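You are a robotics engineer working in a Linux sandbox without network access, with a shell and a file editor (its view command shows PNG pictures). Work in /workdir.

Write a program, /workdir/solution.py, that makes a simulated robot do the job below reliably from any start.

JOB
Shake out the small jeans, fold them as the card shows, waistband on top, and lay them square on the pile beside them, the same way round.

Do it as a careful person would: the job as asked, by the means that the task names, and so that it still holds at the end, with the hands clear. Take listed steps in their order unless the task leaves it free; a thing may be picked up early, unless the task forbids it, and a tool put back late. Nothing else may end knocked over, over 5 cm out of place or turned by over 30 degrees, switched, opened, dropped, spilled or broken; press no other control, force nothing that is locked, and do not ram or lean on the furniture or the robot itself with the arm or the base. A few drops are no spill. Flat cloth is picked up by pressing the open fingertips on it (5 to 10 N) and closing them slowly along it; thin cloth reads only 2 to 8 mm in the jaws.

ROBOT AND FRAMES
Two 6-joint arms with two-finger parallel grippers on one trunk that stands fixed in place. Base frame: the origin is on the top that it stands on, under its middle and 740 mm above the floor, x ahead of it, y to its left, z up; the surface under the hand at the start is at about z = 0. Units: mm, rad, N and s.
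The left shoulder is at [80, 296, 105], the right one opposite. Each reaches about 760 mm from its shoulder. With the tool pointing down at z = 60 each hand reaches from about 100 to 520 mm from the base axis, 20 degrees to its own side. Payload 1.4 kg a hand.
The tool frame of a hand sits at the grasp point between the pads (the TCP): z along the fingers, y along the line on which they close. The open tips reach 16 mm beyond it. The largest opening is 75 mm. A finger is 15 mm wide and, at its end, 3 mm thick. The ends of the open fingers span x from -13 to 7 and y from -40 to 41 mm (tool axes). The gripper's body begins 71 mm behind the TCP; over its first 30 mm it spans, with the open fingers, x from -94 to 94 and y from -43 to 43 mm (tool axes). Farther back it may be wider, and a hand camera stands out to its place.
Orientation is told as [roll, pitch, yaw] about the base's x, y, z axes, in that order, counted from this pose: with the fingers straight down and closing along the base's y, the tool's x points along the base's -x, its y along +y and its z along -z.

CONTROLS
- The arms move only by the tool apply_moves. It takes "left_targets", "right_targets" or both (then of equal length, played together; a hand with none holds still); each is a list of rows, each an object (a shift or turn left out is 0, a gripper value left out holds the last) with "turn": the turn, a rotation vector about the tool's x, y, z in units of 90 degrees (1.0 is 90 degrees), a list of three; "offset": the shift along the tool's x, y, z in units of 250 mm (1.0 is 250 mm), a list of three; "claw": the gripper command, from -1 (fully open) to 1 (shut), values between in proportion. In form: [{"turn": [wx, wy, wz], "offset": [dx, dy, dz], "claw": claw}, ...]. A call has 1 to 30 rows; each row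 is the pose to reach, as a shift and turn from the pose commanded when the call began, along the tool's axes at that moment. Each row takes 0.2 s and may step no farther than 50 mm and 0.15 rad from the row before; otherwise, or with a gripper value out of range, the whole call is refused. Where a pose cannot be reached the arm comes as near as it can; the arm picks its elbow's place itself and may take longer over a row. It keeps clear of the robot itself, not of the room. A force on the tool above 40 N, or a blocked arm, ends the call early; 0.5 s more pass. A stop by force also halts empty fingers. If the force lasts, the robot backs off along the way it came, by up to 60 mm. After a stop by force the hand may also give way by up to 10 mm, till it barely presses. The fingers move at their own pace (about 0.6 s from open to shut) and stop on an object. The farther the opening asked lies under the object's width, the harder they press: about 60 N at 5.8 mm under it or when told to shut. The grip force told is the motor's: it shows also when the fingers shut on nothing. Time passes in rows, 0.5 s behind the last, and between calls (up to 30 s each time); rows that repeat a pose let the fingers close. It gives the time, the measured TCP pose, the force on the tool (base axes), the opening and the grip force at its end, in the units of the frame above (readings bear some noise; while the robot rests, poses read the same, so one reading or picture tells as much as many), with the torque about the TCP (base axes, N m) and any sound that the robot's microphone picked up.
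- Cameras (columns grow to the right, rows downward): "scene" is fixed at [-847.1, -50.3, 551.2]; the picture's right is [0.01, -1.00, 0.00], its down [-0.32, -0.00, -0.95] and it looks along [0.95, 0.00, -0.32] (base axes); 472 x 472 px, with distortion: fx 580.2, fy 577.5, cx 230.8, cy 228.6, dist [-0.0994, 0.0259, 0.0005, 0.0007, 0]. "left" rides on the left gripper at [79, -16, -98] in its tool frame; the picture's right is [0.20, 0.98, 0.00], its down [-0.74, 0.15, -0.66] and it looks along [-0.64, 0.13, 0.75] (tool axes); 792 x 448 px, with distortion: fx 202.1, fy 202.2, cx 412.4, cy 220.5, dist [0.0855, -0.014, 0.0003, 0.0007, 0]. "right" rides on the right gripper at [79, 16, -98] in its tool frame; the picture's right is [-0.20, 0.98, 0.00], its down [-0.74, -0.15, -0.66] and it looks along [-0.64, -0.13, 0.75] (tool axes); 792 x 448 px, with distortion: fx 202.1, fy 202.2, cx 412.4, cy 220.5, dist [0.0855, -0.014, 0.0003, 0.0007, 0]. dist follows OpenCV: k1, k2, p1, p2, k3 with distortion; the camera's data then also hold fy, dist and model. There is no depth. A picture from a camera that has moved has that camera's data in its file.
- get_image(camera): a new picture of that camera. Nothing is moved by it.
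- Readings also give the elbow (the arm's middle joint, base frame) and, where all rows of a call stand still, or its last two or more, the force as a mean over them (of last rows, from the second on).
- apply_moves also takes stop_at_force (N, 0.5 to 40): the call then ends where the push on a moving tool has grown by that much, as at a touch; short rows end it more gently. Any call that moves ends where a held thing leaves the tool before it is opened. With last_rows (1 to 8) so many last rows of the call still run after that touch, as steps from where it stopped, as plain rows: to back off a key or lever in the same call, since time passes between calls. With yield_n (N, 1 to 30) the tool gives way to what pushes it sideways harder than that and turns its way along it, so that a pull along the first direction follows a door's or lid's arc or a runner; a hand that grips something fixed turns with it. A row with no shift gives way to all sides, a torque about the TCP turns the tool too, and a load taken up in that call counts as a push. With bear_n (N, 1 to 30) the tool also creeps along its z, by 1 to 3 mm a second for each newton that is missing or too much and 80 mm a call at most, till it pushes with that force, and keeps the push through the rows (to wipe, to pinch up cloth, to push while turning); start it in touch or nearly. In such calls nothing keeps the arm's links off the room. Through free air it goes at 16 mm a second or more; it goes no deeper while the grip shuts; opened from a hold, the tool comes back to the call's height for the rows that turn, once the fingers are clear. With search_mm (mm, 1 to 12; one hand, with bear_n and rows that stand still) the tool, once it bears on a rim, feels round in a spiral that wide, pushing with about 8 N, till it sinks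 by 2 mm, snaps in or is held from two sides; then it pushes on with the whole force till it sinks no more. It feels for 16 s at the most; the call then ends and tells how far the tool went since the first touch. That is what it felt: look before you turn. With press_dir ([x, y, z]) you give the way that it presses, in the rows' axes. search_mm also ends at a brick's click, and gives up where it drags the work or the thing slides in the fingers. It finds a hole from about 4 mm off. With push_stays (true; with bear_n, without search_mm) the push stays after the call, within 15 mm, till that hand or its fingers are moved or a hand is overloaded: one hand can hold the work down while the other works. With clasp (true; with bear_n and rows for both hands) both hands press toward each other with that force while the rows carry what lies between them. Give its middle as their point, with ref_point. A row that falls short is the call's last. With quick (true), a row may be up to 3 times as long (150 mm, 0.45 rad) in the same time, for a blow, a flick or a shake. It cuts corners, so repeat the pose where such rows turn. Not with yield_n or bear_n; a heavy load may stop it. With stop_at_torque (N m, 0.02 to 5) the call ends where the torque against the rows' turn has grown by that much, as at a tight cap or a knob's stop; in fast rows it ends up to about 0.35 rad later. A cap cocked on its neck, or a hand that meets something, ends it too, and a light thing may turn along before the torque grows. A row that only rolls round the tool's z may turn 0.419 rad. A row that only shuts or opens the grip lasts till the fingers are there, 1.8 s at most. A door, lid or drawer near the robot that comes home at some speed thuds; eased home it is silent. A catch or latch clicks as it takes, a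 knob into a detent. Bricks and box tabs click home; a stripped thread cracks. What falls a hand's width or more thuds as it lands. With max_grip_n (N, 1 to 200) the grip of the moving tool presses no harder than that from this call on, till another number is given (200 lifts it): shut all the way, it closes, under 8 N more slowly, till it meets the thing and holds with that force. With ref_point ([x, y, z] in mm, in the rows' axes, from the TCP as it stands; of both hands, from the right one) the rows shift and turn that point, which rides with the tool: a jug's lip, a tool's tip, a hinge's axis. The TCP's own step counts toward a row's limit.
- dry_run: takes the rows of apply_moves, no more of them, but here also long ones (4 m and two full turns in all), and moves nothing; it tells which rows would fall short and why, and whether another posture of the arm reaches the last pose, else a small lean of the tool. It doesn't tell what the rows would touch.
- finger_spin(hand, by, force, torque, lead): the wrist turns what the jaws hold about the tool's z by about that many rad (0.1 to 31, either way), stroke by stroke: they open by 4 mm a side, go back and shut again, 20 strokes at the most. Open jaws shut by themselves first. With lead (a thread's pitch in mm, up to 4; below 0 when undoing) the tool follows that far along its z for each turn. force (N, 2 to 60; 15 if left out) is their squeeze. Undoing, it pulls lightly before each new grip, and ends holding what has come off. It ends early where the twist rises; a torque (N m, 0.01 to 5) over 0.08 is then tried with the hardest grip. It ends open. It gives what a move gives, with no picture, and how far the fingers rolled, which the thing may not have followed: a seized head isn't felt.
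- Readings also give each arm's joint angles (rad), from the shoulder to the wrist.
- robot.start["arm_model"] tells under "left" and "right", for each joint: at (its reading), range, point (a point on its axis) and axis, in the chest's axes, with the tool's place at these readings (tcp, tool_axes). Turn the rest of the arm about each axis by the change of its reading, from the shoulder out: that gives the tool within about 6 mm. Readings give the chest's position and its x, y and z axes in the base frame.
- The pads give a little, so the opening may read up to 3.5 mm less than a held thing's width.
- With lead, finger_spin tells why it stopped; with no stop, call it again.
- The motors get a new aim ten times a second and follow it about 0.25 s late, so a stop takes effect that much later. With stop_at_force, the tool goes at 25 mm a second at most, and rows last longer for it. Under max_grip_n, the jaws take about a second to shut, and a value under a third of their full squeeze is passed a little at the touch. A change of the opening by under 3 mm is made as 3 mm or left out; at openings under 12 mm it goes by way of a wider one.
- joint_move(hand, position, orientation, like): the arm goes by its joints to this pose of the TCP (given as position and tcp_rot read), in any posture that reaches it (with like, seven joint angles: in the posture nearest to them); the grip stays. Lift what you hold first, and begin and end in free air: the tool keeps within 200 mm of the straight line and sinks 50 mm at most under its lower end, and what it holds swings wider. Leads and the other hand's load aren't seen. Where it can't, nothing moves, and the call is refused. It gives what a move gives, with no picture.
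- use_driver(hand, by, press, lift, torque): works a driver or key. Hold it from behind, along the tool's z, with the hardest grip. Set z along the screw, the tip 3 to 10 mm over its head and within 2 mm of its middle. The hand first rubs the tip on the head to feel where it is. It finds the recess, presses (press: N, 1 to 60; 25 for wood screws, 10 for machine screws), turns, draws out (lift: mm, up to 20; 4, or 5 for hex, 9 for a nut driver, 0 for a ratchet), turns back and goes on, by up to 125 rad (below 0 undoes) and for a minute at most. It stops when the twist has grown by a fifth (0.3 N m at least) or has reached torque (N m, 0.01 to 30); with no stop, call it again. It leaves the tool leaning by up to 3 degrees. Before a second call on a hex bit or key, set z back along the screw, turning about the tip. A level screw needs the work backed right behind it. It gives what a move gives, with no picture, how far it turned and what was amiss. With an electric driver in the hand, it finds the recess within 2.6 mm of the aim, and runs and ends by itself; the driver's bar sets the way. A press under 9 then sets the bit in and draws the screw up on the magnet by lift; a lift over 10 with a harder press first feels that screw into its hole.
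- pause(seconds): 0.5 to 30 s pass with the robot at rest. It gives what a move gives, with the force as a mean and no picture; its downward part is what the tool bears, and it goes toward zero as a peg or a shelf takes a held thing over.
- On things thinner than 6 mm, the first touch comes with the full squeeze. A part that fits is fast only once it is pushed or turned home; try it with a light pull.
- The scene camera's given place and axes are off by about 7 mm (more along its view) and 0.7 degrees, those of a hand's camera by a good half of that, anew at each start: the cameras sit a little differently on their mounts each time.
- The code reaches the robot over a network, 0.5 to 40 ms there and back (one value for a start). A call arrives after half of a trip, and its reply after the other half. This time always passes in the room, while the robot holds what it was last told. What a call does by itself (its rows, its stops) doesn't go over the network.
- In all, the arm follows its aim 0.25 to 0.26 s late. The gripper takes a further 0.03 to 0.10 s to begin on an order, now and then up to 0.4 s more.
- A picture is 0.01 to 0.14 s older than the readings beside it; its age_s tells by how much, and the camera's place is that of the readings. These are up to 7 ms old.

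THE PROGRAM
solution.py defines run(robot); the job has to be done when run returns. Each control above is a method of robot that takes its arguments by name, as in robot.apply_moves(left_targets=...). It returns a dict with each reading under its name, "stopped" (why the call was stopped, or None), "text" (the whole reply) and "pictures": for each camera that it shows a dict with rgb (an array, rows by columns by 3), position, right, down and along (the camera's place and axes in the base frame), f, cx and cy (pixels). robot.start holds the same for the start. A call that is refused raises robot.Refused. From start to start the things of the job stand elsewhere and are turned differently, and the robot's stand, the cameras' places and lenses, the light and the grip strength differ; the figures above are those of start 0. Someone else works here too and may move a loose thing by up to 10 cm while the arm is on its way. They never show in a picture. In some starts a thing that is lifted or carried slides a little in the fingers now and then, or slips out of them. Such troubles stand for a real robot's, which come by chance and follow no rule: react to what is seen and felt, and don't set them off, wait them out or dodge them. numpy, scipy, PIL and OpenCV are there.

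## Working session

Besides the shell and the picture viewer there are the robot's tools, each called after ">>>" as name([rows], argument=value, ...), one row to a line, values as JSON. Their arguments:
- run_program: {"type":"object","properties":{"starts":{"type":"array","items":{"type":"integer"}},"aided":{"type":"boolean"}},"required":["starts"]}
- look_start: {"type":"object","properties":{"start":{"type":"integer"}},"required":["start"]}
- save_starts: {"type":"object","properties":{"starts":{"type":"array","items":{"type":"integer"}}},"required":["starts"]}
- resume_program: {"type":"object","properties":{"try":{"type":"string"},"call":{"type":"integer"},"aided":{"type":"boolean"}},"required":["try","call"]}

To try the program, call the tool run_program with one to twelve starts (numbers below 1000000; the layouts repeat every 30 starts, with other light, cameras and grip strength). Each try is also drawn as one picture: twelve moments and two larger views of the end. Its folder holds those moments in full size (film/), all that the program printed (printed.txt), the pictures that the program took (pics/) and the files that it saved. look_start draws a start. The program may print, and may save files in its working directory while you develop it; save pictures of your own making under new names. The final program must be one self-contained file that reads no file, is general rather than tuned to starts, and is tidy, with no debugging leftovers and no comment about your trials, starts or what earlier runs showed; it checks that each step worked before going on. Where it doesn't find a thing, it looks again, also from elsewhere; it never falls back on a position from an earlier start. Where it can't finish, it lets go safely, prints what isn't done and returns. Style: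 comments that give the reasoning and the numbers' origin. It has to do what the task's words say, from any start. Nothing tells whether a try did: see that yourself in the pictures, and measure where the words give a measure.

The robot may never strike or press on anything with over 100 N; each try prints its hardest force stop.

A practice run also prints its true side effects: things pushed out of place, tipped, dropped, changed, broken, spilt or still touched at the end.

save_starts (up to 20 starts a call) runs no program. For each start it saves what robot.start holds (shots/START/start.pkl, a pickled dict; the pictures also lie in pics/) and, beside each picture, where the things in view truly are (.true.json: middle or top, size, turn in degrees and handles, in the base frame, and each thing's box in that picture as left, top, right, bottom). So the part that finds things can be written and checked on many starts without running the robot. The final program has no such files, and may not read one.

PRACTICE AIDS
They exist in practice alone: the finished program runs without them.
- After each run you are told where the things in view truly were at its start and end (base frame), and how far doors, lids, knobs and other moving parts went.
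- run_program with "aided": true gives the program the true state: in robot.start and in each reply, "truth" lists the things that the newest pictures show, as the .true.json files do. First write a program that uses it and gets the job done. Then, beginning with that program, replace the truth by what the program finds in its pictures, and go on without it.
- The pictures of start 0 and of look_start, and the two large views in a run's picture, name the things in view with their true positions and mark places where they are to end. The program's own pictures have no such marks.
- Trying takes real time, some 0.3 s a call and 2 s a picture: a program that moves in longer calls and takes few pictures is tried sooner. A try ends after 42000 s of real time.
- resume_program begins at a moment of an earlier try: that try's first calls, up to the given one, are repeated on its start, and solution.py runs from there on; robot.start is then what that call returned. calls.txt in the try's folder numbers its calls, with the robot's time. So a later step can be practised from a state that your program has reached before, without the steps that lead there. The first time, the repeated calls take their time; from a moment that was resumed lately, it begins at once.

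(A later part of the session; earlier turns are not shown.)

>>> run_program(starts=[27,32,83,105,134,153,200,210,261,282,305,352], aided=true)

```text
start 27: the program ran to its end; ended at 207 s after 161 calls; force stops 0; side effects: none; picture: runs/034_start27/film.png
truly, at the start (base frame, mm): small jeans middle [196.0, -109.0, 19.0], its own corners (two of the hem, then the upper outer ends) [[179.0, -400.0, 10.0], [289.0, -143.0, 5.0], [277.0, -147.0, 8.0], [190.0, -67.0, 2.0]], the middle of its top edge [274.0, -51.0, 3.0], 39% lying open; folded small jeans middle [494.0, -481.0, 64.0], turned -45.0 degrees; folded small jeans middle [484.0, -484.0, 39.0], turned -44.0 degrees; folded small jeans middle [495.0, -481.0, 13.0], turned -46.0 degrees; jeans folding card middle [436.0, 13.0, 133.0], turned -57.0 degrees
truly, at the end (base frame, mm): small jeans middle [502.0, -474.0, 95.0], its own corners (two of the hem, then the upper outer ends) [[447.0, -468.0, 79.0], [475.0, -490.0, 83.0], [574.0, -384.0, 113.0], [519.0, -398.0, 109.0]], the middle of its top edge [540.0, -441.0, 99.0], 23% lying open; folded small jeans middle [494.0, -481.0, 64.0], turned -45.0 degrees; folded small jeans middle [484.0, -484.0, 39.0], turned -44.0 degrees; folded small jeans middle [495.0, -481.0, 13.0], turned -46.0 degrees; jeans folding card middle [436.0, 13.0, 133.0], turned -57.0 degrees

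start 32: the program ran to its end; ended at 193 s after 153 calls; force stops 0; side effects: none; picture: runs/034_start32/film.png
truly, at the start (base frame, mm): small jeans middle [198.0, -84.0, 19.0], its own corners (two of the hem, then the upper outer ends) [[123.0, -365.0, 10.0], [282.0, -135.0, 5.0], [270.0, -137.0, 8.0], [200.0, -41.0, 2.0]], the middle of its top edge [286.0, -42.0, 3.0], 39% lying open; folded small jeans middle [494.0, -481.0, 64.0], turned -45.0 degrees; folded small jeans middle [484.0, -484.0, 39.0], turned -44.0 degrees; folded small jeans middle [495.0, -481.0, 13.0], turned -46.0 degrees; jeans folding card middle [465.0, 30.0, 133.0], turned -46.0 degrees
truly, at the end (base frame, mm): small jeans middle [503.0, -472.0, 95.0], its own corners (two of the hem, then the upper outer ends) [[459.0, -472.0, 79.0], [451.0, -488.0, 79.0], [558.0, -379.0, 128.0], [560.0, -387.0, 115.0]], the middle of its top edge [575.0, -440.0, 103.0], 22% lying open; folded small jeans middle [494.0, -481.0, 64.0], turned -45.0 degrees; folded small jeans middle [484.0, -484.0, 39.0], turned -44.0 degrees; folded small jeans middle [495.0, -481.0, 13.0], turned -46.0 degrees; jeans folding card middle [465.0, 30.0, 133.0], turned -46.0 degrees

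start 83: the program ran to its end; ended at 211 s after 153 calls; force stops 0; side effects: none; picture: runs/034_start83/film.png
truly, at the start (base frame, mm): small jeans middle [217.0, -116.0, 19.0], its own corners (two of the hem, then the upper outer ends) [[184.0, -405.0, 10.0], [308.0, -154.0, 5.0], [296.0, -157.0, 8.0], [213.0, -73.0, 2.0]], the middle of its top edge [298.0, -62.0, 3.0], 39% lying open; folded small jeans middle [494.0, -481.0, 64.0], turned -45.0 degrees; folded small jeans middle [484.0, -484.0, 39.0], turned -44.0 degrees; jeans folding card middle [556.0, -111.0, 133.0], turned -32.0 degrees; folded small jeans middle [495.0, -481.0, 13.0], turned -46.0 degrees
truly, at the end (base frame, mm): small jeans middle [498.0, -482.0, 95.0], its own corners (two of the hem, then the upper outer ends) [[424.0, -474.0, 79.0], [408.0, -485.0, 79.0], [546.0, -385.0, 123.0], [557.0, -418.0, 108.0]], the middle of its top edge [610.0, -475.0, 103.0], 20% lying open; folded small jeans middle [494.0, -480.0, 64.0], turned -45.0 degrees; folded small jeans middle [485.0, -483.0, 39.0], turned -44.0 degrees; folded small jeans middle [496.0, -480.0, 13.0], turned -47.0 degrees

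start 105: the program ran to its end; ended at 217 s after 163 calls; force stops 0; side effects: none; picture: runs/034_start105/film.png
truly, at the start (base frame, mm): small jeans middle [214.0, -73.0, 19.0], its own corners (two of the hem, then the upper outer ends) [[195.0, -364.0, 10.0], [306.0, -107.0, 5.0], [295.0, -111.0, 8.0], [208.0, -31.0, 2.0]], the middle of its top edge [292.0, -16.0, 3.0], 39% lying open; folded small jeans middle [494.0, -481.0, 64.0], turned -45.0 degrees; folded small jeans middle [484.0, -484.0, 39.0], turned -44.0 degrees; folded small jeans middle [495.0, -481.0, 13.0], turned -46.0 degrees; jeans folding card middle [425.0, 17.0, 133.0], turned -55.0 degrees
truly, at the end (base frame, mm): small jeans middle [513.0, -488.0, 97.0], its own corners (two of the hem, then the upper outer ends) [[437.0, -497.0, 81.0], [439.0, -524.0, 82.0], [591.0, -394.0, 128.0], [572.0, -407.0, 112.0]], the middle of its top edge [575.0, -447.0, 102.0], 20% lying open; folded small jeans middle [494.0, -481.0, 64.0], turned -46.0 degrees; folded small jeans middle [485.0, -483.0, 39.0], turned -44.0 degrees; jeans folding card middle [436.0, 26.0, 133.0], turned -54.0 degrees; folded small jeans middle [496.0, -480.0, 13.0], turned -47.0 degrees

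start 134: the program ran to its end; ended at 223 s after 163 calls; force stops 0; side effects: none; picture: runs/034_start134/film.png
truly, at the start (base frame, mm): small jeans middle [220.0, -109.0, 19.0], its own corners (two of the hem, then the upper outer ends) [[117.0, -382.0, 10.0], [299.0, -169.0, 5.0], [286.0, -169.0, 8.0], [226.0, -67.0, 2.0]], the middle of its top edge [311.0, -77.0, 3.0], 39% lying open; folded small jeans middle [494.0, -481.0, 64.0], turned -45.0 degrees; folded small jeans middle [484.0, -484.0, 39.0], turned -44.0 degrees; folded small jeans middle [495.0, -481.0, 13.0], turned -46.0 degrees; jeans folding card middle [475.0, -13.0, 133.0], turned -44.0 degrees
truly, at the end (base frame, mm): small jeans middle [500.0, -470.0, 97.0], its own corners (two of the hem, then the upper outer ends) [[431.0, -466.0, 79.0], [424.0, -484.0, 79.0], [565.0, -365.0, 121.0], [553.0, -392.0, 107.0]], the middle of its top edge [573.0, -439.0, 100.0], 21% lying open; folded small jeans middle [494.0, -480.0, 64.0], turned -46.0 degrees; folded small jeans middle [485.0, -483.0, 39.0], turned -44.0 degrees; folded small jeans middle [496.0, -480.0, 13.0], turned -47.0 degrees; jeans folding card middle [475.0, -13.0, 133.0], turned -44.0 degrees

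start 153: the program ran to its end; ended at 199 s after 153 calls; force stops 0; side effects: kid jeans is still touched; picture: runs/034_start153/film.png
truly, at the start (base frame, mm): small jeans middle [235.0, -140.0, 19.0], its own corners (two of the hem, then the upper outer ends) [[274.0, -428.0, 10.0], [332.0, -155.0, 5.0], [322.0, -161.0, 8.0], [221.0, -99.0, 2.0]], the middle of its top edge [300.0, -68.0, 3.0], 39% lying open; folded small jeans middle [494.0, -481.0, 64.0], turned -45.0 degrees; folded small jeans middle [484.0, -484.0, 39.0], turned -44.0 degrees; folded small jeans middle [495.0, -481.0, 13.0], turned -46.0 degrees; jeans folding card middle [386.0, 21.0, 133.0], turned -43.0 degrees
truly, at the end (base frame, mm): small jeans middle [153.0, 70.0, 329.0], its own corners (two of the hem, then the upper outer ends) [[181.0, 96.0, 28.0], [140.0, 14.0, 9.0], [126.0, 42.0, 631.0], [101.0, 58.0, 613.0]], the middle of its top edge [140.0, 134.0, 572.0], 8% lying open; jeans folding card middle [394.0, 30.0, 133.0], turned -41.0 degrees
crash <run_path>.Trouble: the legs would not lie on each other

start 200: the program ran to its end; ended at 231 s after 173 calls; force stops 0; side effects: none; picture: runs/034_start200/film.png
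truly, at the start (base frame, mm): small jeans middle [297.0, -219.0, 19.0], its own corners (two of the hem, then the upper outer ends) [[271.0, -509.0, 10.0], [389.0, -256.0, 5.0], [377.0, -259.0, 8.0], [292.0, -177.0, 2.0]], the middle of its top edge [377.0, -164.0, 3.0], 39% lying open; jeans folding card middle [536.0, -94.0, 133.0], turned -43.0 degrees; folded small jeans middle [529.0, -516.0, 64.0], turned -45.0 degrees; folded small jeans middle [520.0, -519.0, 39.0], turned -44.0 degrees; folded small jeans middle [531.0, -516.0, 13.0], turned -46.0 degrees
truly, at the end (base frame, mm): small jeans middle [537.0, -520.0, 96.0], its own corners (two of the hem, then the upper outer ends) [[463.0, -515.0, 79.0], [515.0, -578.0, 85.0], [577.0, -428.0, 116.0], [554.0, -427.0, 97.0]], the middle of its top edge [633.0, -499.0, 107.0], 22% lying open; folded small jeans middle [529.0, -516.0, 64.0], turned -45.0 degrees; folded small jeans middle [520.0, -519.0, 39.0], turned -44.0 degrees; folded small jeans middle [531.0, -516.0, 13.0], turned -46.0 degrees

start 210: the program ran to its end; ended at 148 s after 115 calls; force stops 0; side effects: kid jeans is still touched; picture: runs/034_start210/film.png
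truly, at the start (base frame, mm): small jeans middle [211.0, -97.0, 19.0], its own corners (two of the hem, then the upper outer ends) [[241.0, -387.0, 9.0], [308.0, -116.0, 5.0], [297.0, -121.0, 8.0], [198.0, -57.0, 2.0]], the middle of its top edge [279.0, -27.0, 3.0], 39% lying open; folded small jeans middle [459.0, -445.0, 64.0], turned -45.0 degrees; folded small jeans middle [449.0, -448.0, 39.0], turned -44.0 degrees; folded small jeans middle [460.0, -445.0, 13.0], turned -46.0 degrees; jeans folding card middle [509.0, -61.0, 133.0], turned -51.0 degrees
truly, at the end (base frame, mm): small jeans middle [281.0, -88.0, 258.0], its own corners (two of the hem, then the upper outer ends) [[214.0, -41.0, 8.0], [277.0, -199.0, 2.0], [234.0, -98.0, 559.0], [233.0, -59.0, 542.0]], the middle of its top edge [280.0, -12.0, 499.0], 12% lying open
crash <run_path>.Trouble: the right arm was stopped (stopped in row 7 (left hand): the held thing left the tool; the commanded pose is now the measured one)

start 261: the program ran to its end; ended at 201 s after 152 calls; force stops 0; side effects: none; picture: runs/034_start261/film.png
truly, at the start (base frame, mm): small jeans middle [201.0, -65.0, 19.0], its own corners (two of the hem, then the upper outer ends) [[181.0, -355.0, 9.0], [293.0, -100.0, 5.0], [282.0, -103.0, 8.0], [196.0, -22.0, 2.0]], the middle of its top edge [280.0, -8.0, 4.0], 39% lying open; folded small jeans middle [494.0, -481.0, 64.0], turned -45.0 degrees; jeans folding card middle [505.0, -97.0, 133.0], turned -45.0 degrees; folded small jeans middle [484.0, -484.0, 39.0], turned -44.0 degrees; folded small jeans middle [495.0, -481.0, 13.0], turned -46.0 degrees
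truly, at the end (base frame, mm): small jeans middle [490.0, -482.0, 96.0], its own corners (two of the hem, then the upper outer ends) [[458.0, -460.0, 80.0], [453.0, -447.0, 81.0], [538.0, -398.0, 124.0], [547.0, -413.0, 113.0]], the middle of its top edge [592.0, -478.0, 88.0], 22% lying open; folded small jeans middle [495.0, -481.0, 64.0], turned -46.0 degrees; folded small jeans middle [485.0, -483.0, 39.0], turned -44.0 degrees; folded small jeans middle [496.0, -480.0, 13.0], turned -47.0 degrees; jeans folding card middle [515.0, -90.0, 133.0], turned -47.0 degrees

start 282: the program ran to its end; ended at 227 s after 173 calls; force stops 0; side effects: none; picture: runs/034_start282/film.png
truly, at the start (base frame, mm): small jeans middle [217.0, -128.0, 19.0], its own corners (two of the hem, then the upper outer ends) [[225.0, -419.0, 10.0], [312.0, -153.0, 5.0], [301.0, -158.0, 8.0], [207.0, -86.0, 2.0]], the middle of its top edge [290.0, -63.0, 3.0], 39% lying open; folded small jeans middle [529.0, -516.0, 64.0], turned -45.0 degrees; folded small jeans middle [520.0, -519.0, 39.0], turned -44.0 degrees; folded small jeans middle [531.0, -516.0, 13.0], turned -46.0 degrees; jeans folding card middle [578.0, -46.0, 133.0], turned -45.0 degrees
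truly, at the end (base frame, mm): small jeans middle [538.0, -525.0, 100.0], its own corners (two of the hem, then the upper outer ends) [[451.0, -543.0, 80.0], [474.0, -592.0, 83.0], [571.0, -404.0, 116.0], [585.0, -432.0, 102.0]], the middle of its top edge [640.0, -466.0, 89.0], 20% lying open; folded small jeans middle [529.0, -516.0, 64.0], turned -45.0 degrees; folded small jeans middle [520.0, -519.0, 39.0], turned -44.0 degrees; folded small jeans middle [531.0, -516.0, 13.0], turned -46.0 degrees

start 305: the program ran to its end; ended at 228 s after 165 calls; force stops 0; side effects: none; picture: runs/034_start305/film.png
truly, at the start (base frame, mm): small jeans middle [214.0, -103.0, 19.0], its own corners (two of the hem, then the upper outer ends) [[251.0, -392.0, 10.0], [312.0, -119.0, 5.0], [301.0, -125.0, 8.0], [200.0, -63.0, 2.0]], the middle of its top edge [280.0, -31.0, 3.0], 39% lying open; folded small jeans middle [494.0, -481.0, 64.0], turned -45.0 degrees; folded small jeans middle [484.0, -484.0, 39.0], turned -44.0 degrees; folded small jeans middle [495.0, -481.0, 13.0], turned -46.0 degrees; jeans folding card middle [491.0, -3.0, 133.0], turned -49.0 degrees
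truly, at the end (base frame, mm): small jeans middle [499.0, -479.0, 96.0], its own corners (two of the hem, then the upper outer ends) [[469.0, -499.0, 79.0], [421.0, -486.0, 78.0], [552.0, -383.0, 130.0], [536.0, -406.0, 108.0]], the middle of its top edge [566.0, -463.0, 93.0], 22% lying open; folded small jeans middle [495.0, -479.0, 64.0], turned -48.0 degrees; folded small jeans middle [485.0, -483.0, 39.0], turned -44.0 degrees; folded small jeans middle [496.0, -480.0, 13.0], turned -47.0 degrees; jeans folding card middle [491.0, -3.0, 133.0], turned -49.0 degrees

start 352: the program ran to its end; ended at 215 s after 163 calls; force stops 0; side effects: none; picture: runs/034_start352/film.png
truly, at the start (base frame, mm): small jeans middle [228.0, -111.0, 19.0], its own corners (two of the hem, then the upper outer ends) [[234.0, -402.0, 10.0], [323.0, -138.0, 5.0], [312.0, -142.0, 8.0], [219.0, -70.0, 2.0]], the middle of its top edge [301.0, -47.0, 3.0], 39% lying open; folded small jeans middle [494.0, -481.0, 64.0], turned -45.0 degrees; folded small jeans middle [484.0, -484.0, 39.0], turned -44.0 degrees; jeans folding card middle [532.0, -91.0, 133.0], turned -49.0 degrees; folded small jeans middle [495.0, -481.0, 13.0], turned -46.0 degrees
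truly, at the end (base frame, mm): small jeans middle [508.0, -473.0, 96.0], its own corners (two of the hem, then the upper outer ends) [[461.0, -468.0, 80.0], [460.0, -501.0, 79.0], [571.0, -380.0, 132.0], [548.0, -398.0, 109.0]], the middle of its top edge [572.0, -444.0, 101.0], 23% lying open; folded small jeans middle [495.0, -478.0, 64.0], turned -49.0 degrees; folded small jeans middle [490.0, -478.0, 39.0], turned -47.0 degrees; folded small jeans middle [499.0, -479.0, 13.0], turned -50.0 degrees
```

```bash
cd /workdir; ls; ls fin dev; wc -l fin/*
```

```text
__pycache__
dev
fin
pics
runs
shots
solution.py
start0
tmp
dev:
air.py
an.py
arm.py
base.py
base_v1.py
cal.py
crops.py
dbg.py
dry.sh
e1.py
e10.py
e11.py
e12.py
e13.py
e14.py
e15.py
e16.py
e17.py
e18.py
e19.py
e2.py
e20.py
e3.py
e4.py
e5.py
e6.py
e7.py
e8.py
e9.py
fake.py
fakesee.py
front.py
g_steps_v1.txt
grid.py
h0.py
kin.py
last.py
late.py
lay30.py
mid.py
mk.sh
mont.py
p1.py
p2.py
p3.py
p4.py
p5.py
p6.py
p7.py
plan.py
pv.py
q1.py
q2.py
q3.py
q4.py
q5.py
q6.py
q7.py
q8.py
r1.py
r2.py
r3.py
reg.py
reg2.py
see.py
sm.py
tagpics.py
tail.py
tools.py
upright.py
v.py
view.py
vis.py
w1.py
w2.py
w3.py
w4.py
w5.py
w6.py
w7.py
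x0.py
x1.py
x2.py
x3.py
x4.py
x5.py
x6.py
x7.py
y1.py
y2.py
y3.py
y4.py
y5.py
y6.py
y7.py
y8.py
zoom.py

fin:
a_arms.py
b_plan.py
c_move.py
d_cam.py
e_find.py
f_grip.py
g_steps.py
  188 fin/a_arms.py
  167 fin/b_plan.py
  115 fin/c_move.py
  192 fin/d_cam.py
  152 fin/e_find.py
   80 fin/f_grip.py
  370 fin/g_steps.py
 1264 total
```

```bash
cd /workdir; cat fin/g_steps.py
```

```text
# ------------------------------------------------------------------ step 1: looking round
# Postures (see Q_LOW) from which the cameras see the table from 40 cm up, well over the card. They differ in
# every wrist joint, as the calibration needs. The right hand's second one looks down on the table's right end.
RIGHT_VIEWS = [(-0.35, -0.4, 0, -0.22, -0.25, 1.9), (-0.67, 0.48, -0.82, -0.52, -0.63, 1.45),
               (0.19, -0.37, 0.19, -0.15, -0.62, 0.25), (0.5, -0.4, 0, -0.22, -0.25, 1.9)]
LEFT_VIEWS = [(-0.6, -0.4, 0, -0.22, 0.25, -1.9), (-1.15, -0.4, 0, -0.22, 0.25, -1.9),
              (-1.2, -0.37, 0.19, -0.15, 0.62, -0.25), (-1.25, -0.45, 0, -0.22, -0.25, 1.9)]
LEFT_RAISED = np.array([-0.05, -0.45, -0.2, -0.2, 0, -0.2])
LEFT_WATCHING = (-1.05, -0.57, -0.01, -0.29, 0.05, 2.0)         # beside the card, out of the hanging jeans' way


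def leave_wall(left):
    """The left hand starts between the wall and the card's end: it backs out, wrist first, before it rises."""
    out = left.reach(left.tip + TABLE.at(-80, -20, 20), wrist_angles(left.joints) - [0.15, 0, 0])
    try:
        left.follow([np.clip(out, Q_LOW, Q_HIGH), LEFT_RAISED])
    except Trouble:     # it brushed the wall
        left.follow([left.shifted(left.joints, TABLE.at(-30, -40, 20)), LEFT_RAISED])


def calibrated_views(arm, views, known=()):
    pics = [arm.first_picture]
    for nudge in (0.0, 0.1):
        for view in views:
            arm.go(np.array(view) + nudge * np.array([1, 0, -1, 0, 1, 0]))
            pics.append(arm.picture())
        fitted = calibrate(arm, pics, known)
        if fitted is not None:
            return fitted[1:]
    raise Trouble("the %s hand's camera could not be calibrated" % arm.side)


def survey(left, right):
    """Calibrate both hands and find the card and the pile. Returns the points of the heap."""
    room = right.room
    leave_wall(left)
    near = calibrated_views(right, RIGHT_VIEWS)
    right.go(RIGHT_VIEWS[0])
    pics = near + calibrated_views(left, LEFT_VIEWS, near)
    room.card = find_card(pics) or look_for(right, TABLE.area((150, 600), (250, 350), 130),
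                                            lambda pic: find_card(pics + [pic]), "the card")
    left.go(LEFT_WATCHING)

    def sort_out(pic):
        pieces = cloth_in(room, near + [pic])
        if len(pieces) > 1:
            place = pieces[0].mean(0)
            room.pile = find_pile(room, pic, place, pile_top(near, place))
        return max(pieces[1:], key=len) if room.pile else None

    heap = sort_out(near.pop(1))
    return look_for(right, TABLE.area((300, 800), (-150, 150), 0), sort_out, "the pile") if heap is None else heap


def look_at_jeans(arm, points, height, read):
    """A new chart of the jeans that were last seen at these points, their points now, and what read makes of both."""
    def find(pic):
        chart = Chart(pic, height)
        pieces = [p for p in patches(arm.room, chart.denim) if np.median(arm.room.pile_gap(p)) > 30]
        found = read(chart, max(pieces, key=len)) if pieces else None
        return found and (chart, max(pieces, key=len), found)

    middle, long, wide = box(points)
    return look_for(arm, middle.area((-long / 2, long / 2), (-wide / 2, wide / 2), 10), find, "the pair of jeans")


# ------------------------------------------------------------------ step 2: shaking out
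def work_axes(room, needed=595):
    """The table's axes, shifted to the left if the pile leaves less than the needed stretch of x free."""
    return TABLE.moved(min(TABLE.of(room.pile.middle.origin)[0] - room.pile.width / 2 - needed, 0), 0)


def hanging(room, x, y, z, towards, rise, weights=(3, 1, 1), slack=6):
    """A knot for the hand that holds one corner of the band, with the jaws one over the other."""
    return Knot(work_axes(room).at(x, y, z), TABLE.pointing(towards, rise, 90), weights, slack)


NIP = 20
ALOFT = (140, 85, 670, 95, 10, 2)       # by a corner, the jeans hang 625 mm long, and the arm sags 25 mm


def peel(arm, heap):
    """One leg lies folded across the waistband: take it by its tip and lay it back, away from the band.

    Returns where the band's corner should then lie. The distances are those of jeans dropped in this way.
    """
    for _ in range(3):
        chart, heap, axes = look_at_jeans(arm, heap, 8.0, lambda chart, points: heap_axes(points))
        tip = Frame(outermost(heap, 0.41 * axes.x - 0.91 * axes.y, 6), axes.angle)
        # The leg unfolds at 110 degrees, but the arm's base may stand there. 255 mm out it is still slack.
        ends = [axes.moved(25, 10, 110 + off).at(255, 0) for off in sorted(range(-60, 61, 3), key=abs)]
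        over, end = axes.at(42, 18), max(ends, key=lambda place: min(length(place - arm.base), 178))
        swing = np.clip(np.degrees(bearing(end - arm.base) - bearing(over - arm.base)), -70, 70)
        back = [Knot(place + z * UP, axes.closing(k * swing), (0.6, 0.1, 0.2), slack) for place, z, k, slack in
                ((over, 300, 0, 10), ((over + end) / 2, 220, 0.5, 15), (end, 85, 1, 10), (end, 150, 1, 15))]
        way = pinch(arm, Grip(tip.moved(-40, 53), 6, FULL_OPEN, 0, 0, FULL_OPEN, 7, np.eye(3)), chart, back)
        if way is not None and arm.width > 1.5:
            arm.follow(way[:-1], 40)
            let_go(arm, way[-1:], 50, 45)
            return axes.moved(-22, -80, -10)
        if way is not None:
            let_go(arm, way[:2], 50)
    raise Trouble("the upper leg could not be gripped")


def take_corner(arm, corner):
    """Nip the waistband's free corner, where it is folded at the side seam, and hang the jeans from it."""
    def find(pic):
        chart = Chart(pic, 8.0)
        found = find_corner(patch_near(room, chart, corner.origin), corner, (15, 85), 15, 35)
        return found and (chart, found)

    room = arm.room
    aloft = hanging(room, *ALOFT)
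    for bite in (NIP, NIP + 3, NIP + 6):       # a deeper bite holds more surely, but puckers the band
        chart, corner = look_for(arm, corner.area((-40, 180), (-30, 90), 5), find, "the waistband")
        turn = np.degrees(corner.angle - TABLE.angle)
        up = [hanging(room, *work_axes(room).of(corner.origin + k * (aloft.tip - corner.origin)), z, towards, rise, 0.4, 11)
              for k, z, towards, rise in ((0.25, 178, turn, -65), (0.65, 455, (turn + 95) / 2, -15))]
        way = pinch(arm, Grip(corner.moved(bite, 14, 180), 4, bite + 24, 1.5, 15, 5.6, 6, HALF_TURN), chart, up + [aloft])
        if way is not None and arm.width > 1.5:
            return arm.follow(way)
        if way is not None:
            let_go(arm, way[:2], 40)
    raise Trouble("the waistband could not be gripped")


# ------------------------------------------------------------------ step 3: leg on leg
# Two ways to lay the waist out, as knots (see hanging). The jeans are drawn along the table till the band's lower corner,
# 200 mm under the hand, meets it; the hand then draws the band towards the robot, so that this corner trails out flat.
LAYS = [[(220, 115, 480, 110, -10), (380, 130, 350, 110, -45), (520, 130, 235, 120, -70), (505, 20, 170, 120, -70),
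         (480, -80, 110, 105, -60), (470, -170, 35, 90, -50)],
        [(200, 105, 480, 60, -10), (350, 120, 340, 50, -50), (480, 135, 200, 60, -80), (430, 40, 150, 70, -75),
         (420, -70, 110, 80, -60), (470, -170, 35, 90, -50)]]
BACK_ALOFT = [(430, -20, 250, 90, -50, 0.5, 10), (300, 60, 480, 85, -10, 0.5, 10), ALOFT]


def free_corner(room, pic):
    """The band's far corner after a lay, unless it is tucked under: then the outline is blunt there."""
    axes = work_axes(room)
    points = patch_near(room, Chart(pic, 9.0), axes.at(350, 0))
    points = points[(axes.of(points)[0] > 330) & (room.pile_gap(points) > 15)]
    if len(points):
        corner = outermost(points, axes.moved(0, 0, 45).x, 2)
        return corner if opening_angle(points, corner) < 118 else None


def spread(arm, lay):
    """Shake the jeans and lay their waist out flat, keeping hold. Returns the place of the band's other corner."""
    room = arm.room
    shake(arm)
    way = arm.plan([hanging(room, *k, 0.5, 11) for k in lay[:2]] + [hanging(room, *k) for k in lay[2:-1]]
                   + [hanging(room, *lay[-1], (10, 2, 2), 3)])
    arm.follow(way[:3], 38)
    arm.follow(way[3:], 32)
    check_hold(arm)
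    return free_corner(room, arm.other.picture())


def side_seam(pic, guess):
    """The band's lower corner in a picture from just above it, as axes: x down the side seam, y along the band."""
    chart = Chart(pic, 8.0)
    points = Chart.POINTS[ndimage.binary_opening((chart.blue > 0.14) & (chart.light > 0.2), iterations=2)]
    near = points[length(points - guess.origin) < 55]
    if len(near) < 30:
        return guess
    guess = Frame(outermost(near, guess.moved(0, 0, -135).x, 3), guess.angle)
    seam = find_corner(points, guess, (8, 50), 12, 22)
    return seam if seam and abs(seam.angle - guess.angle) < 0.5 else guess


PIN = 16


def join_corners(arm, corner):
    """Lay the held corner on the other one and grip both. Tells whether the jaws hold more than before.

    Let go, the fold would spring back. So one finger keeps it pinned while the other reaches past the lower corner.
    """
    # As the band is folded over, the lower corner rolls outward by some 25 mm: keep looking at it on the way.
    start, single = arm.here.tip * [1, 1, 0], arm.width
    seam = Frame(corner + TABLE.at(0, 25), bearing(corner - start) + np.radians(85))
    for arc in (((0.15, 75, -25, (8, 0.3, 0.3), 5), (0.55, 105, 0, (8, 0.3, 0.3), 5)),
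                ((0.8, 85, 0, (8, 0.3, 0.3), 4), (0.94, 55, 0, (20, 2, 2), 2)), ((0.98, 52, 0, (20, 2, 2), 2),)):
        spot = seam.moved(22, PIN, -85)
        arm.follow(arm.plan([Knot(start + k * (spot.origin - start) + z * UP, TABLE.closing(95 - 20 * k, -tilt), *how)
                             for k, z, tilt, *how in arc]), 30)
        seam = side_seam(arm.picture(), seam)
    grip = Grip(seam.moved(22, PIN, -85), 8, 48, 6, 22, 11, 6, np.eye(3))
    wide = np.r_[np.arange(16, grip.opening - 3, 9.0), grip.opening]
    reach = [(w, jaws(grip, w - 3, tilt=tilt)) for w, tilt in zip(wide, np.linspace(-3, -9, len(wide)))]
    reach += [(grip.opening, jaws(grip, grip.opening, tilt=tilt)) for tilt in (0, None)]
    openings, knots = zip(*reach, *closing(grip))
    q = steer(arm, [jaws(grip, 4, tilt=0), *knots, *lifting(grip)], arm.aim)
    above = arm.shifted(q[0], 24 * UP)
    arm.play(arm.paced([above], 20) + [above])
    pressed = q[1:-2] + touch_down(arm, q[0], grip.force)
    stroke(arm, pressed[:len(reach)], openings, grip.force)
    stroke(arm, pressed[len(reach):], openings[len(reach):], grip.force)
    arm.follow([q[-2:]])
    check_hold(arm)
    return arm.width > single + 1.0


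def holding(frame, x, y, z, towards, rise, roll=0, weights=(1, 3, 1), slack=3):
    return Knot(frame.at(x, y, z), frame.pointing(towards, rise, roll), weights, slack)


HOIST = [(445, 130, 400, 75, -10, 0, 0.5, 12), (325, 135, 620, 95, 22, 0, 0.5, 10), (16, 150, 665, 180, 28)]


def hoist(arm):
    """Hang the jeans by the joined corners, so that leg falls on leg. Tells whether both corners stayed in the jaws."""
    # The hand first leans away from the pile, so that the wrist unwinds the right way round.
    away = Knot(arm.here.tip + TABLE.at(-30, -8, 100), TABLE.closing(85, -15) @ turn_about(1, np.radians(-27)), 0.5, 8)
    arm.follow(arm.plan([away] + [holding(TABLE, *k) for k in HOIST]))
    check_hold(arm)
    return arm.width > 3.5


def flat(frame, x, y, z, towards=90, rise=0, roll=0, weights=3, slack=3):
    """A knot for the hand that holds the band flat. The angles are the band's; the fingers cross it at 15 degrees."""
    return Knot(frame.at(x, y, z), frame.pointing(towards, rise, roll) @ turn_about(1, np.radians(-15)), weights, slack)


MEETING, MEETING_HEIGHT = TABLE.moved(118, 118, 127), 305.0
LEFT_IN = [(70, 45, -15), (20, -8, -8), (16, -32, -5), (24, -57, -5), (45, -43, -28), (58, -21, -52)]
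RIGHT_IN = [(0, 0), (12, -30), (43, -40)]


def grip_flat(right, left):
    """Held by its very corner, the band droops and curls. The left hand holds it while the right one takes half of it."""
    band, z = MEETING, MEETING_HEIGHT
    right.follow(right.plan([holding(band, 30, 60, 480, 50, 5, 0, 1, 8), holding(band, 0, 0, z, 50, -15, 0, 8, 1)]))
    right.settle()
    way = plan(left, [holding(band, x, 0, z + up, 180, rise, 0, 60, 1) for x, up, rise in LEFT_IN])
    left.play(left.way_to(way[0][-1], FULL_OPEN))
    trim = left.settle()
    left.follow(way[1:4], 25, (trim, trim))
    left.squeeze(0)
    held = left.width > 3.5
    if held:
        left.follow(way[4:], 25, (trim, trim))
        way = right.plan([flat(band, x, 0, z + up, 0, 5, -20, 20, 1) for x, up in RIGHT_IN])
        right.follow(way[:1], 30)
        trim = right.settle(1)
        for leg, opening in zip(way[1:], (26, 46)):
            right.squeeze(opening)
            right.follow([leg], 20, (trim, trim))
        right.squeeze(0)
    left.squeeze(45)
    left.follow(left.plan([holding(band, 130, 0, z + 70, 180, -40, 0, 1, 5)]))
    left.go(LEFT_WATCHING)
    check_hold(right)
    return held


def halve(arm):
    """Fold the waist side seam on side seam; the hand ends up holding both halves of the band, flat."""
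    for lay in 3 * LAYS:
        corner = spread(arm, lay)
        joined = corner is not None and join_corners(arm, corner)
        if joined and hoist(arm) and grip_flat(arm, arm.other):
            return
        arm.follow(arm.plan([hanging(arm.room, *k) for k in BACK_ALOFT[-1 if joined else 0:]]))
    raise Trouble("the corners of the waistband could not be joined")


# ------------------------------------------------------------------ step 4: the first fold of three
def lane_in(room):
    """Axes for drawing the jeans out: from beside the mast, past the card, to where the fold will lie, short of the pile."""
    axes = work_axes(room, 570)
    clear = -room.card.foot.of(axes.at(430, 0))[1]
    start, band = axes.at(16, 150), axes.at(300, np.clip(clear - 65, 120, 148))
    return Frame(band, bearing(band - start)).moved(226, 0)


RAISE = [(-80, 0, 400, 90, -10, -20, 0.5, 12), (-200, 0, 600, 90, 0, -20, 0.5, 10), (-455, 3, 605, 100, 7, -20, 10)]
DRAG = [(-385, 0, 565, 97, 5, -20), (-300, 0, 520, 93, 3, -15), (-200, 0, 450, 90, 0, -15), (-80, 0, 355, 90, 0, -10),
        (0, 0, 260, 90, 0, -10), (25, 0, 195, 90, 0, -10)]
FOLD_BACK = [(480, 92, 145, 90, 0, -10), (415, 92, 150, 90, -5, -25), (340, 92, 135, 90, -12, -50), (280, 92, 92, 90, -22, -78),
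             (246, 92, 50, 90, -30, -90, 3, 1.5), (236, 92, 30, 90, -32, -90, 3, 1.5)]


def find_legs(room, pic, lane):
    """The corner of the hems at the side seam, as axes along the legs, and how wide both legs lie together."""
    points = patch_near(room, Chart(pic, 6.0), lane.at(-300, -45))
    x, y = lane.of(points)
    if len(points):
        hem = np.percentile(x, 0.5)
        legs = find_corner(points, lane.moved(hem, np.percentile(y[x < hem + 200], 5)), (20, 200), 100, 45)
        if legs is not None:
            x, y = legs.of(points)
            return legs, np.ptp(np.percentile(y[x < 200], [0.3, 99.7]))
    return None, np.inf


def draw_out(arm, lane):
    """Hang the halved jeans, shake them, and draw them out along the lane, hems first, till leg lies on leg."""
    arm.follow(arm.plan([flat(lane, *RAISE[-1])]))
    for widest in (150, 150, 155, 160, 170):        # one leg is 120 mm wide at the knee
        shake(arm)
        way = arm.plan([flat(lane, *k) for k in DRAG])
        trim = arm.settle(1)
        arm.follow(way, 36, (trim, 0.5 * trim))
        check_hold(arm)
        legs, width = find_legs(arm.room, arm.other.picture(), lane)
        if width < widest:
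            return legs, 0.5 * trim
        arm.follow(arm.plan([flat(lane, *k) for k in RAISE]))
    raise Trouble("the legs would not lie on each other")


def fold_waist_back(arm, legs, trim):
    """Lay the waist back over the legs and let go of it."""
    way = arm.plan([flat(legs, *k) for k in FOLD_BACK])
    arm.follow(way[:-2], 32, (trim, 0.4 * trim))
    arm.follow(way[-2:], 25, (0.4 * trim, 0.3 * trim))
    check_hold(arm)
    let_go(arm, arm.plan(backing_off(arm.here)), 26)


# ------------------------------------------------------------------ step 5: the second fold, onto the pile
LEAN = 40
BITE = 33
ONTO_PILE = [(-215, 245, 0), (-200, 185, 15), (-138, 135, 25), (-63, 95, 40), (-18, 55, 55), (0, 22, 60)]


def look_at_pile(arm):
    room = arm.room
    pile = room.pile
    return look_for(arm, pile.middle.area((-150, 150), (-125, 125), pile.top),
                    lambda pic: find_pile(room, pic, pile.middle.origin, pile.top), "the pile")


def lay_on_pile(arm, legs):
    """Pinch the band with the legs under it, and lay the packet on the pile, fold first; the hems tuck under."""
    room = arm.room
    pile = room.pile = look_at_pile(arm)
    points, lean = legs.area((0, 420), (0, 170), 0), turn_about(1, np.radians(-LEAN))
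    for bite in (BITE, BITE + 5, BITE + 10):
        chart, points, band = look_at_jeans(arm, points, 20.0, lambda chart, points: find_band(chart, points, legs.x))
        spot = band.moved(bite, 0, 180)
        end = pile.middle.moved((band.of(points)[0].max() - bite) / 2 + 16, 0)
        turn = (np.degrees(end.angle - spot.angle) + 180) % 360 - 180
        knots = [Knot(spot.at(x, 0, z), spot.closing(k * turn, -tilt) @ lean, weights, 6) for x, z, k, tilt, weights in
                 ((-47, 130, 0, 20, (1, 4, 1)), (-142, 225, 0.15, 0, (1, 4, 1)), (-222, 325, 0.5, 0, (0.3, 2, 0.3)))]
        knots += [Knot(end.at(x, 0, pile.top + 8 + z), end.closing(0, -tilt) @ lean,
                       *(((1, 4, 1), 2) if z > 60 else (3, 1.5))) for x, z, tilt in ONTO_PILE]
        way = pinch(arm, Grip(spot, 20, FULL_OPEN, 12, 15, 22, 9, lean), chart, knots + backing_off(knots[-1]))
        if way is not None and arm.width > 9:
            arm.follow(way[:6], 32)
            check_hold(arm)
            trim = arm.settle(1)
            arm.follow(way[6:-3], 24, (trim, 0.3 * trim))
            return let_go(arm, way[-3:], 42, 25)
        if way is not None:
            let_go(arm, way[:2], 60)
    raise Trouble("the folded jeans could not be gripped")


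def run(robot):
    room = Room()
    left, right = Arm(robot, room, "left"), Arm(robot, room, "right")
    left.other, right.other = right, left
    take_corner(right, peel(right, survey(left, right)))
    halve(right)
    legs, trim = draw_out(right, lane_in(room))
    fold_waist_back(right, legs, trim)
    lay_on_pile(right, legs)
```

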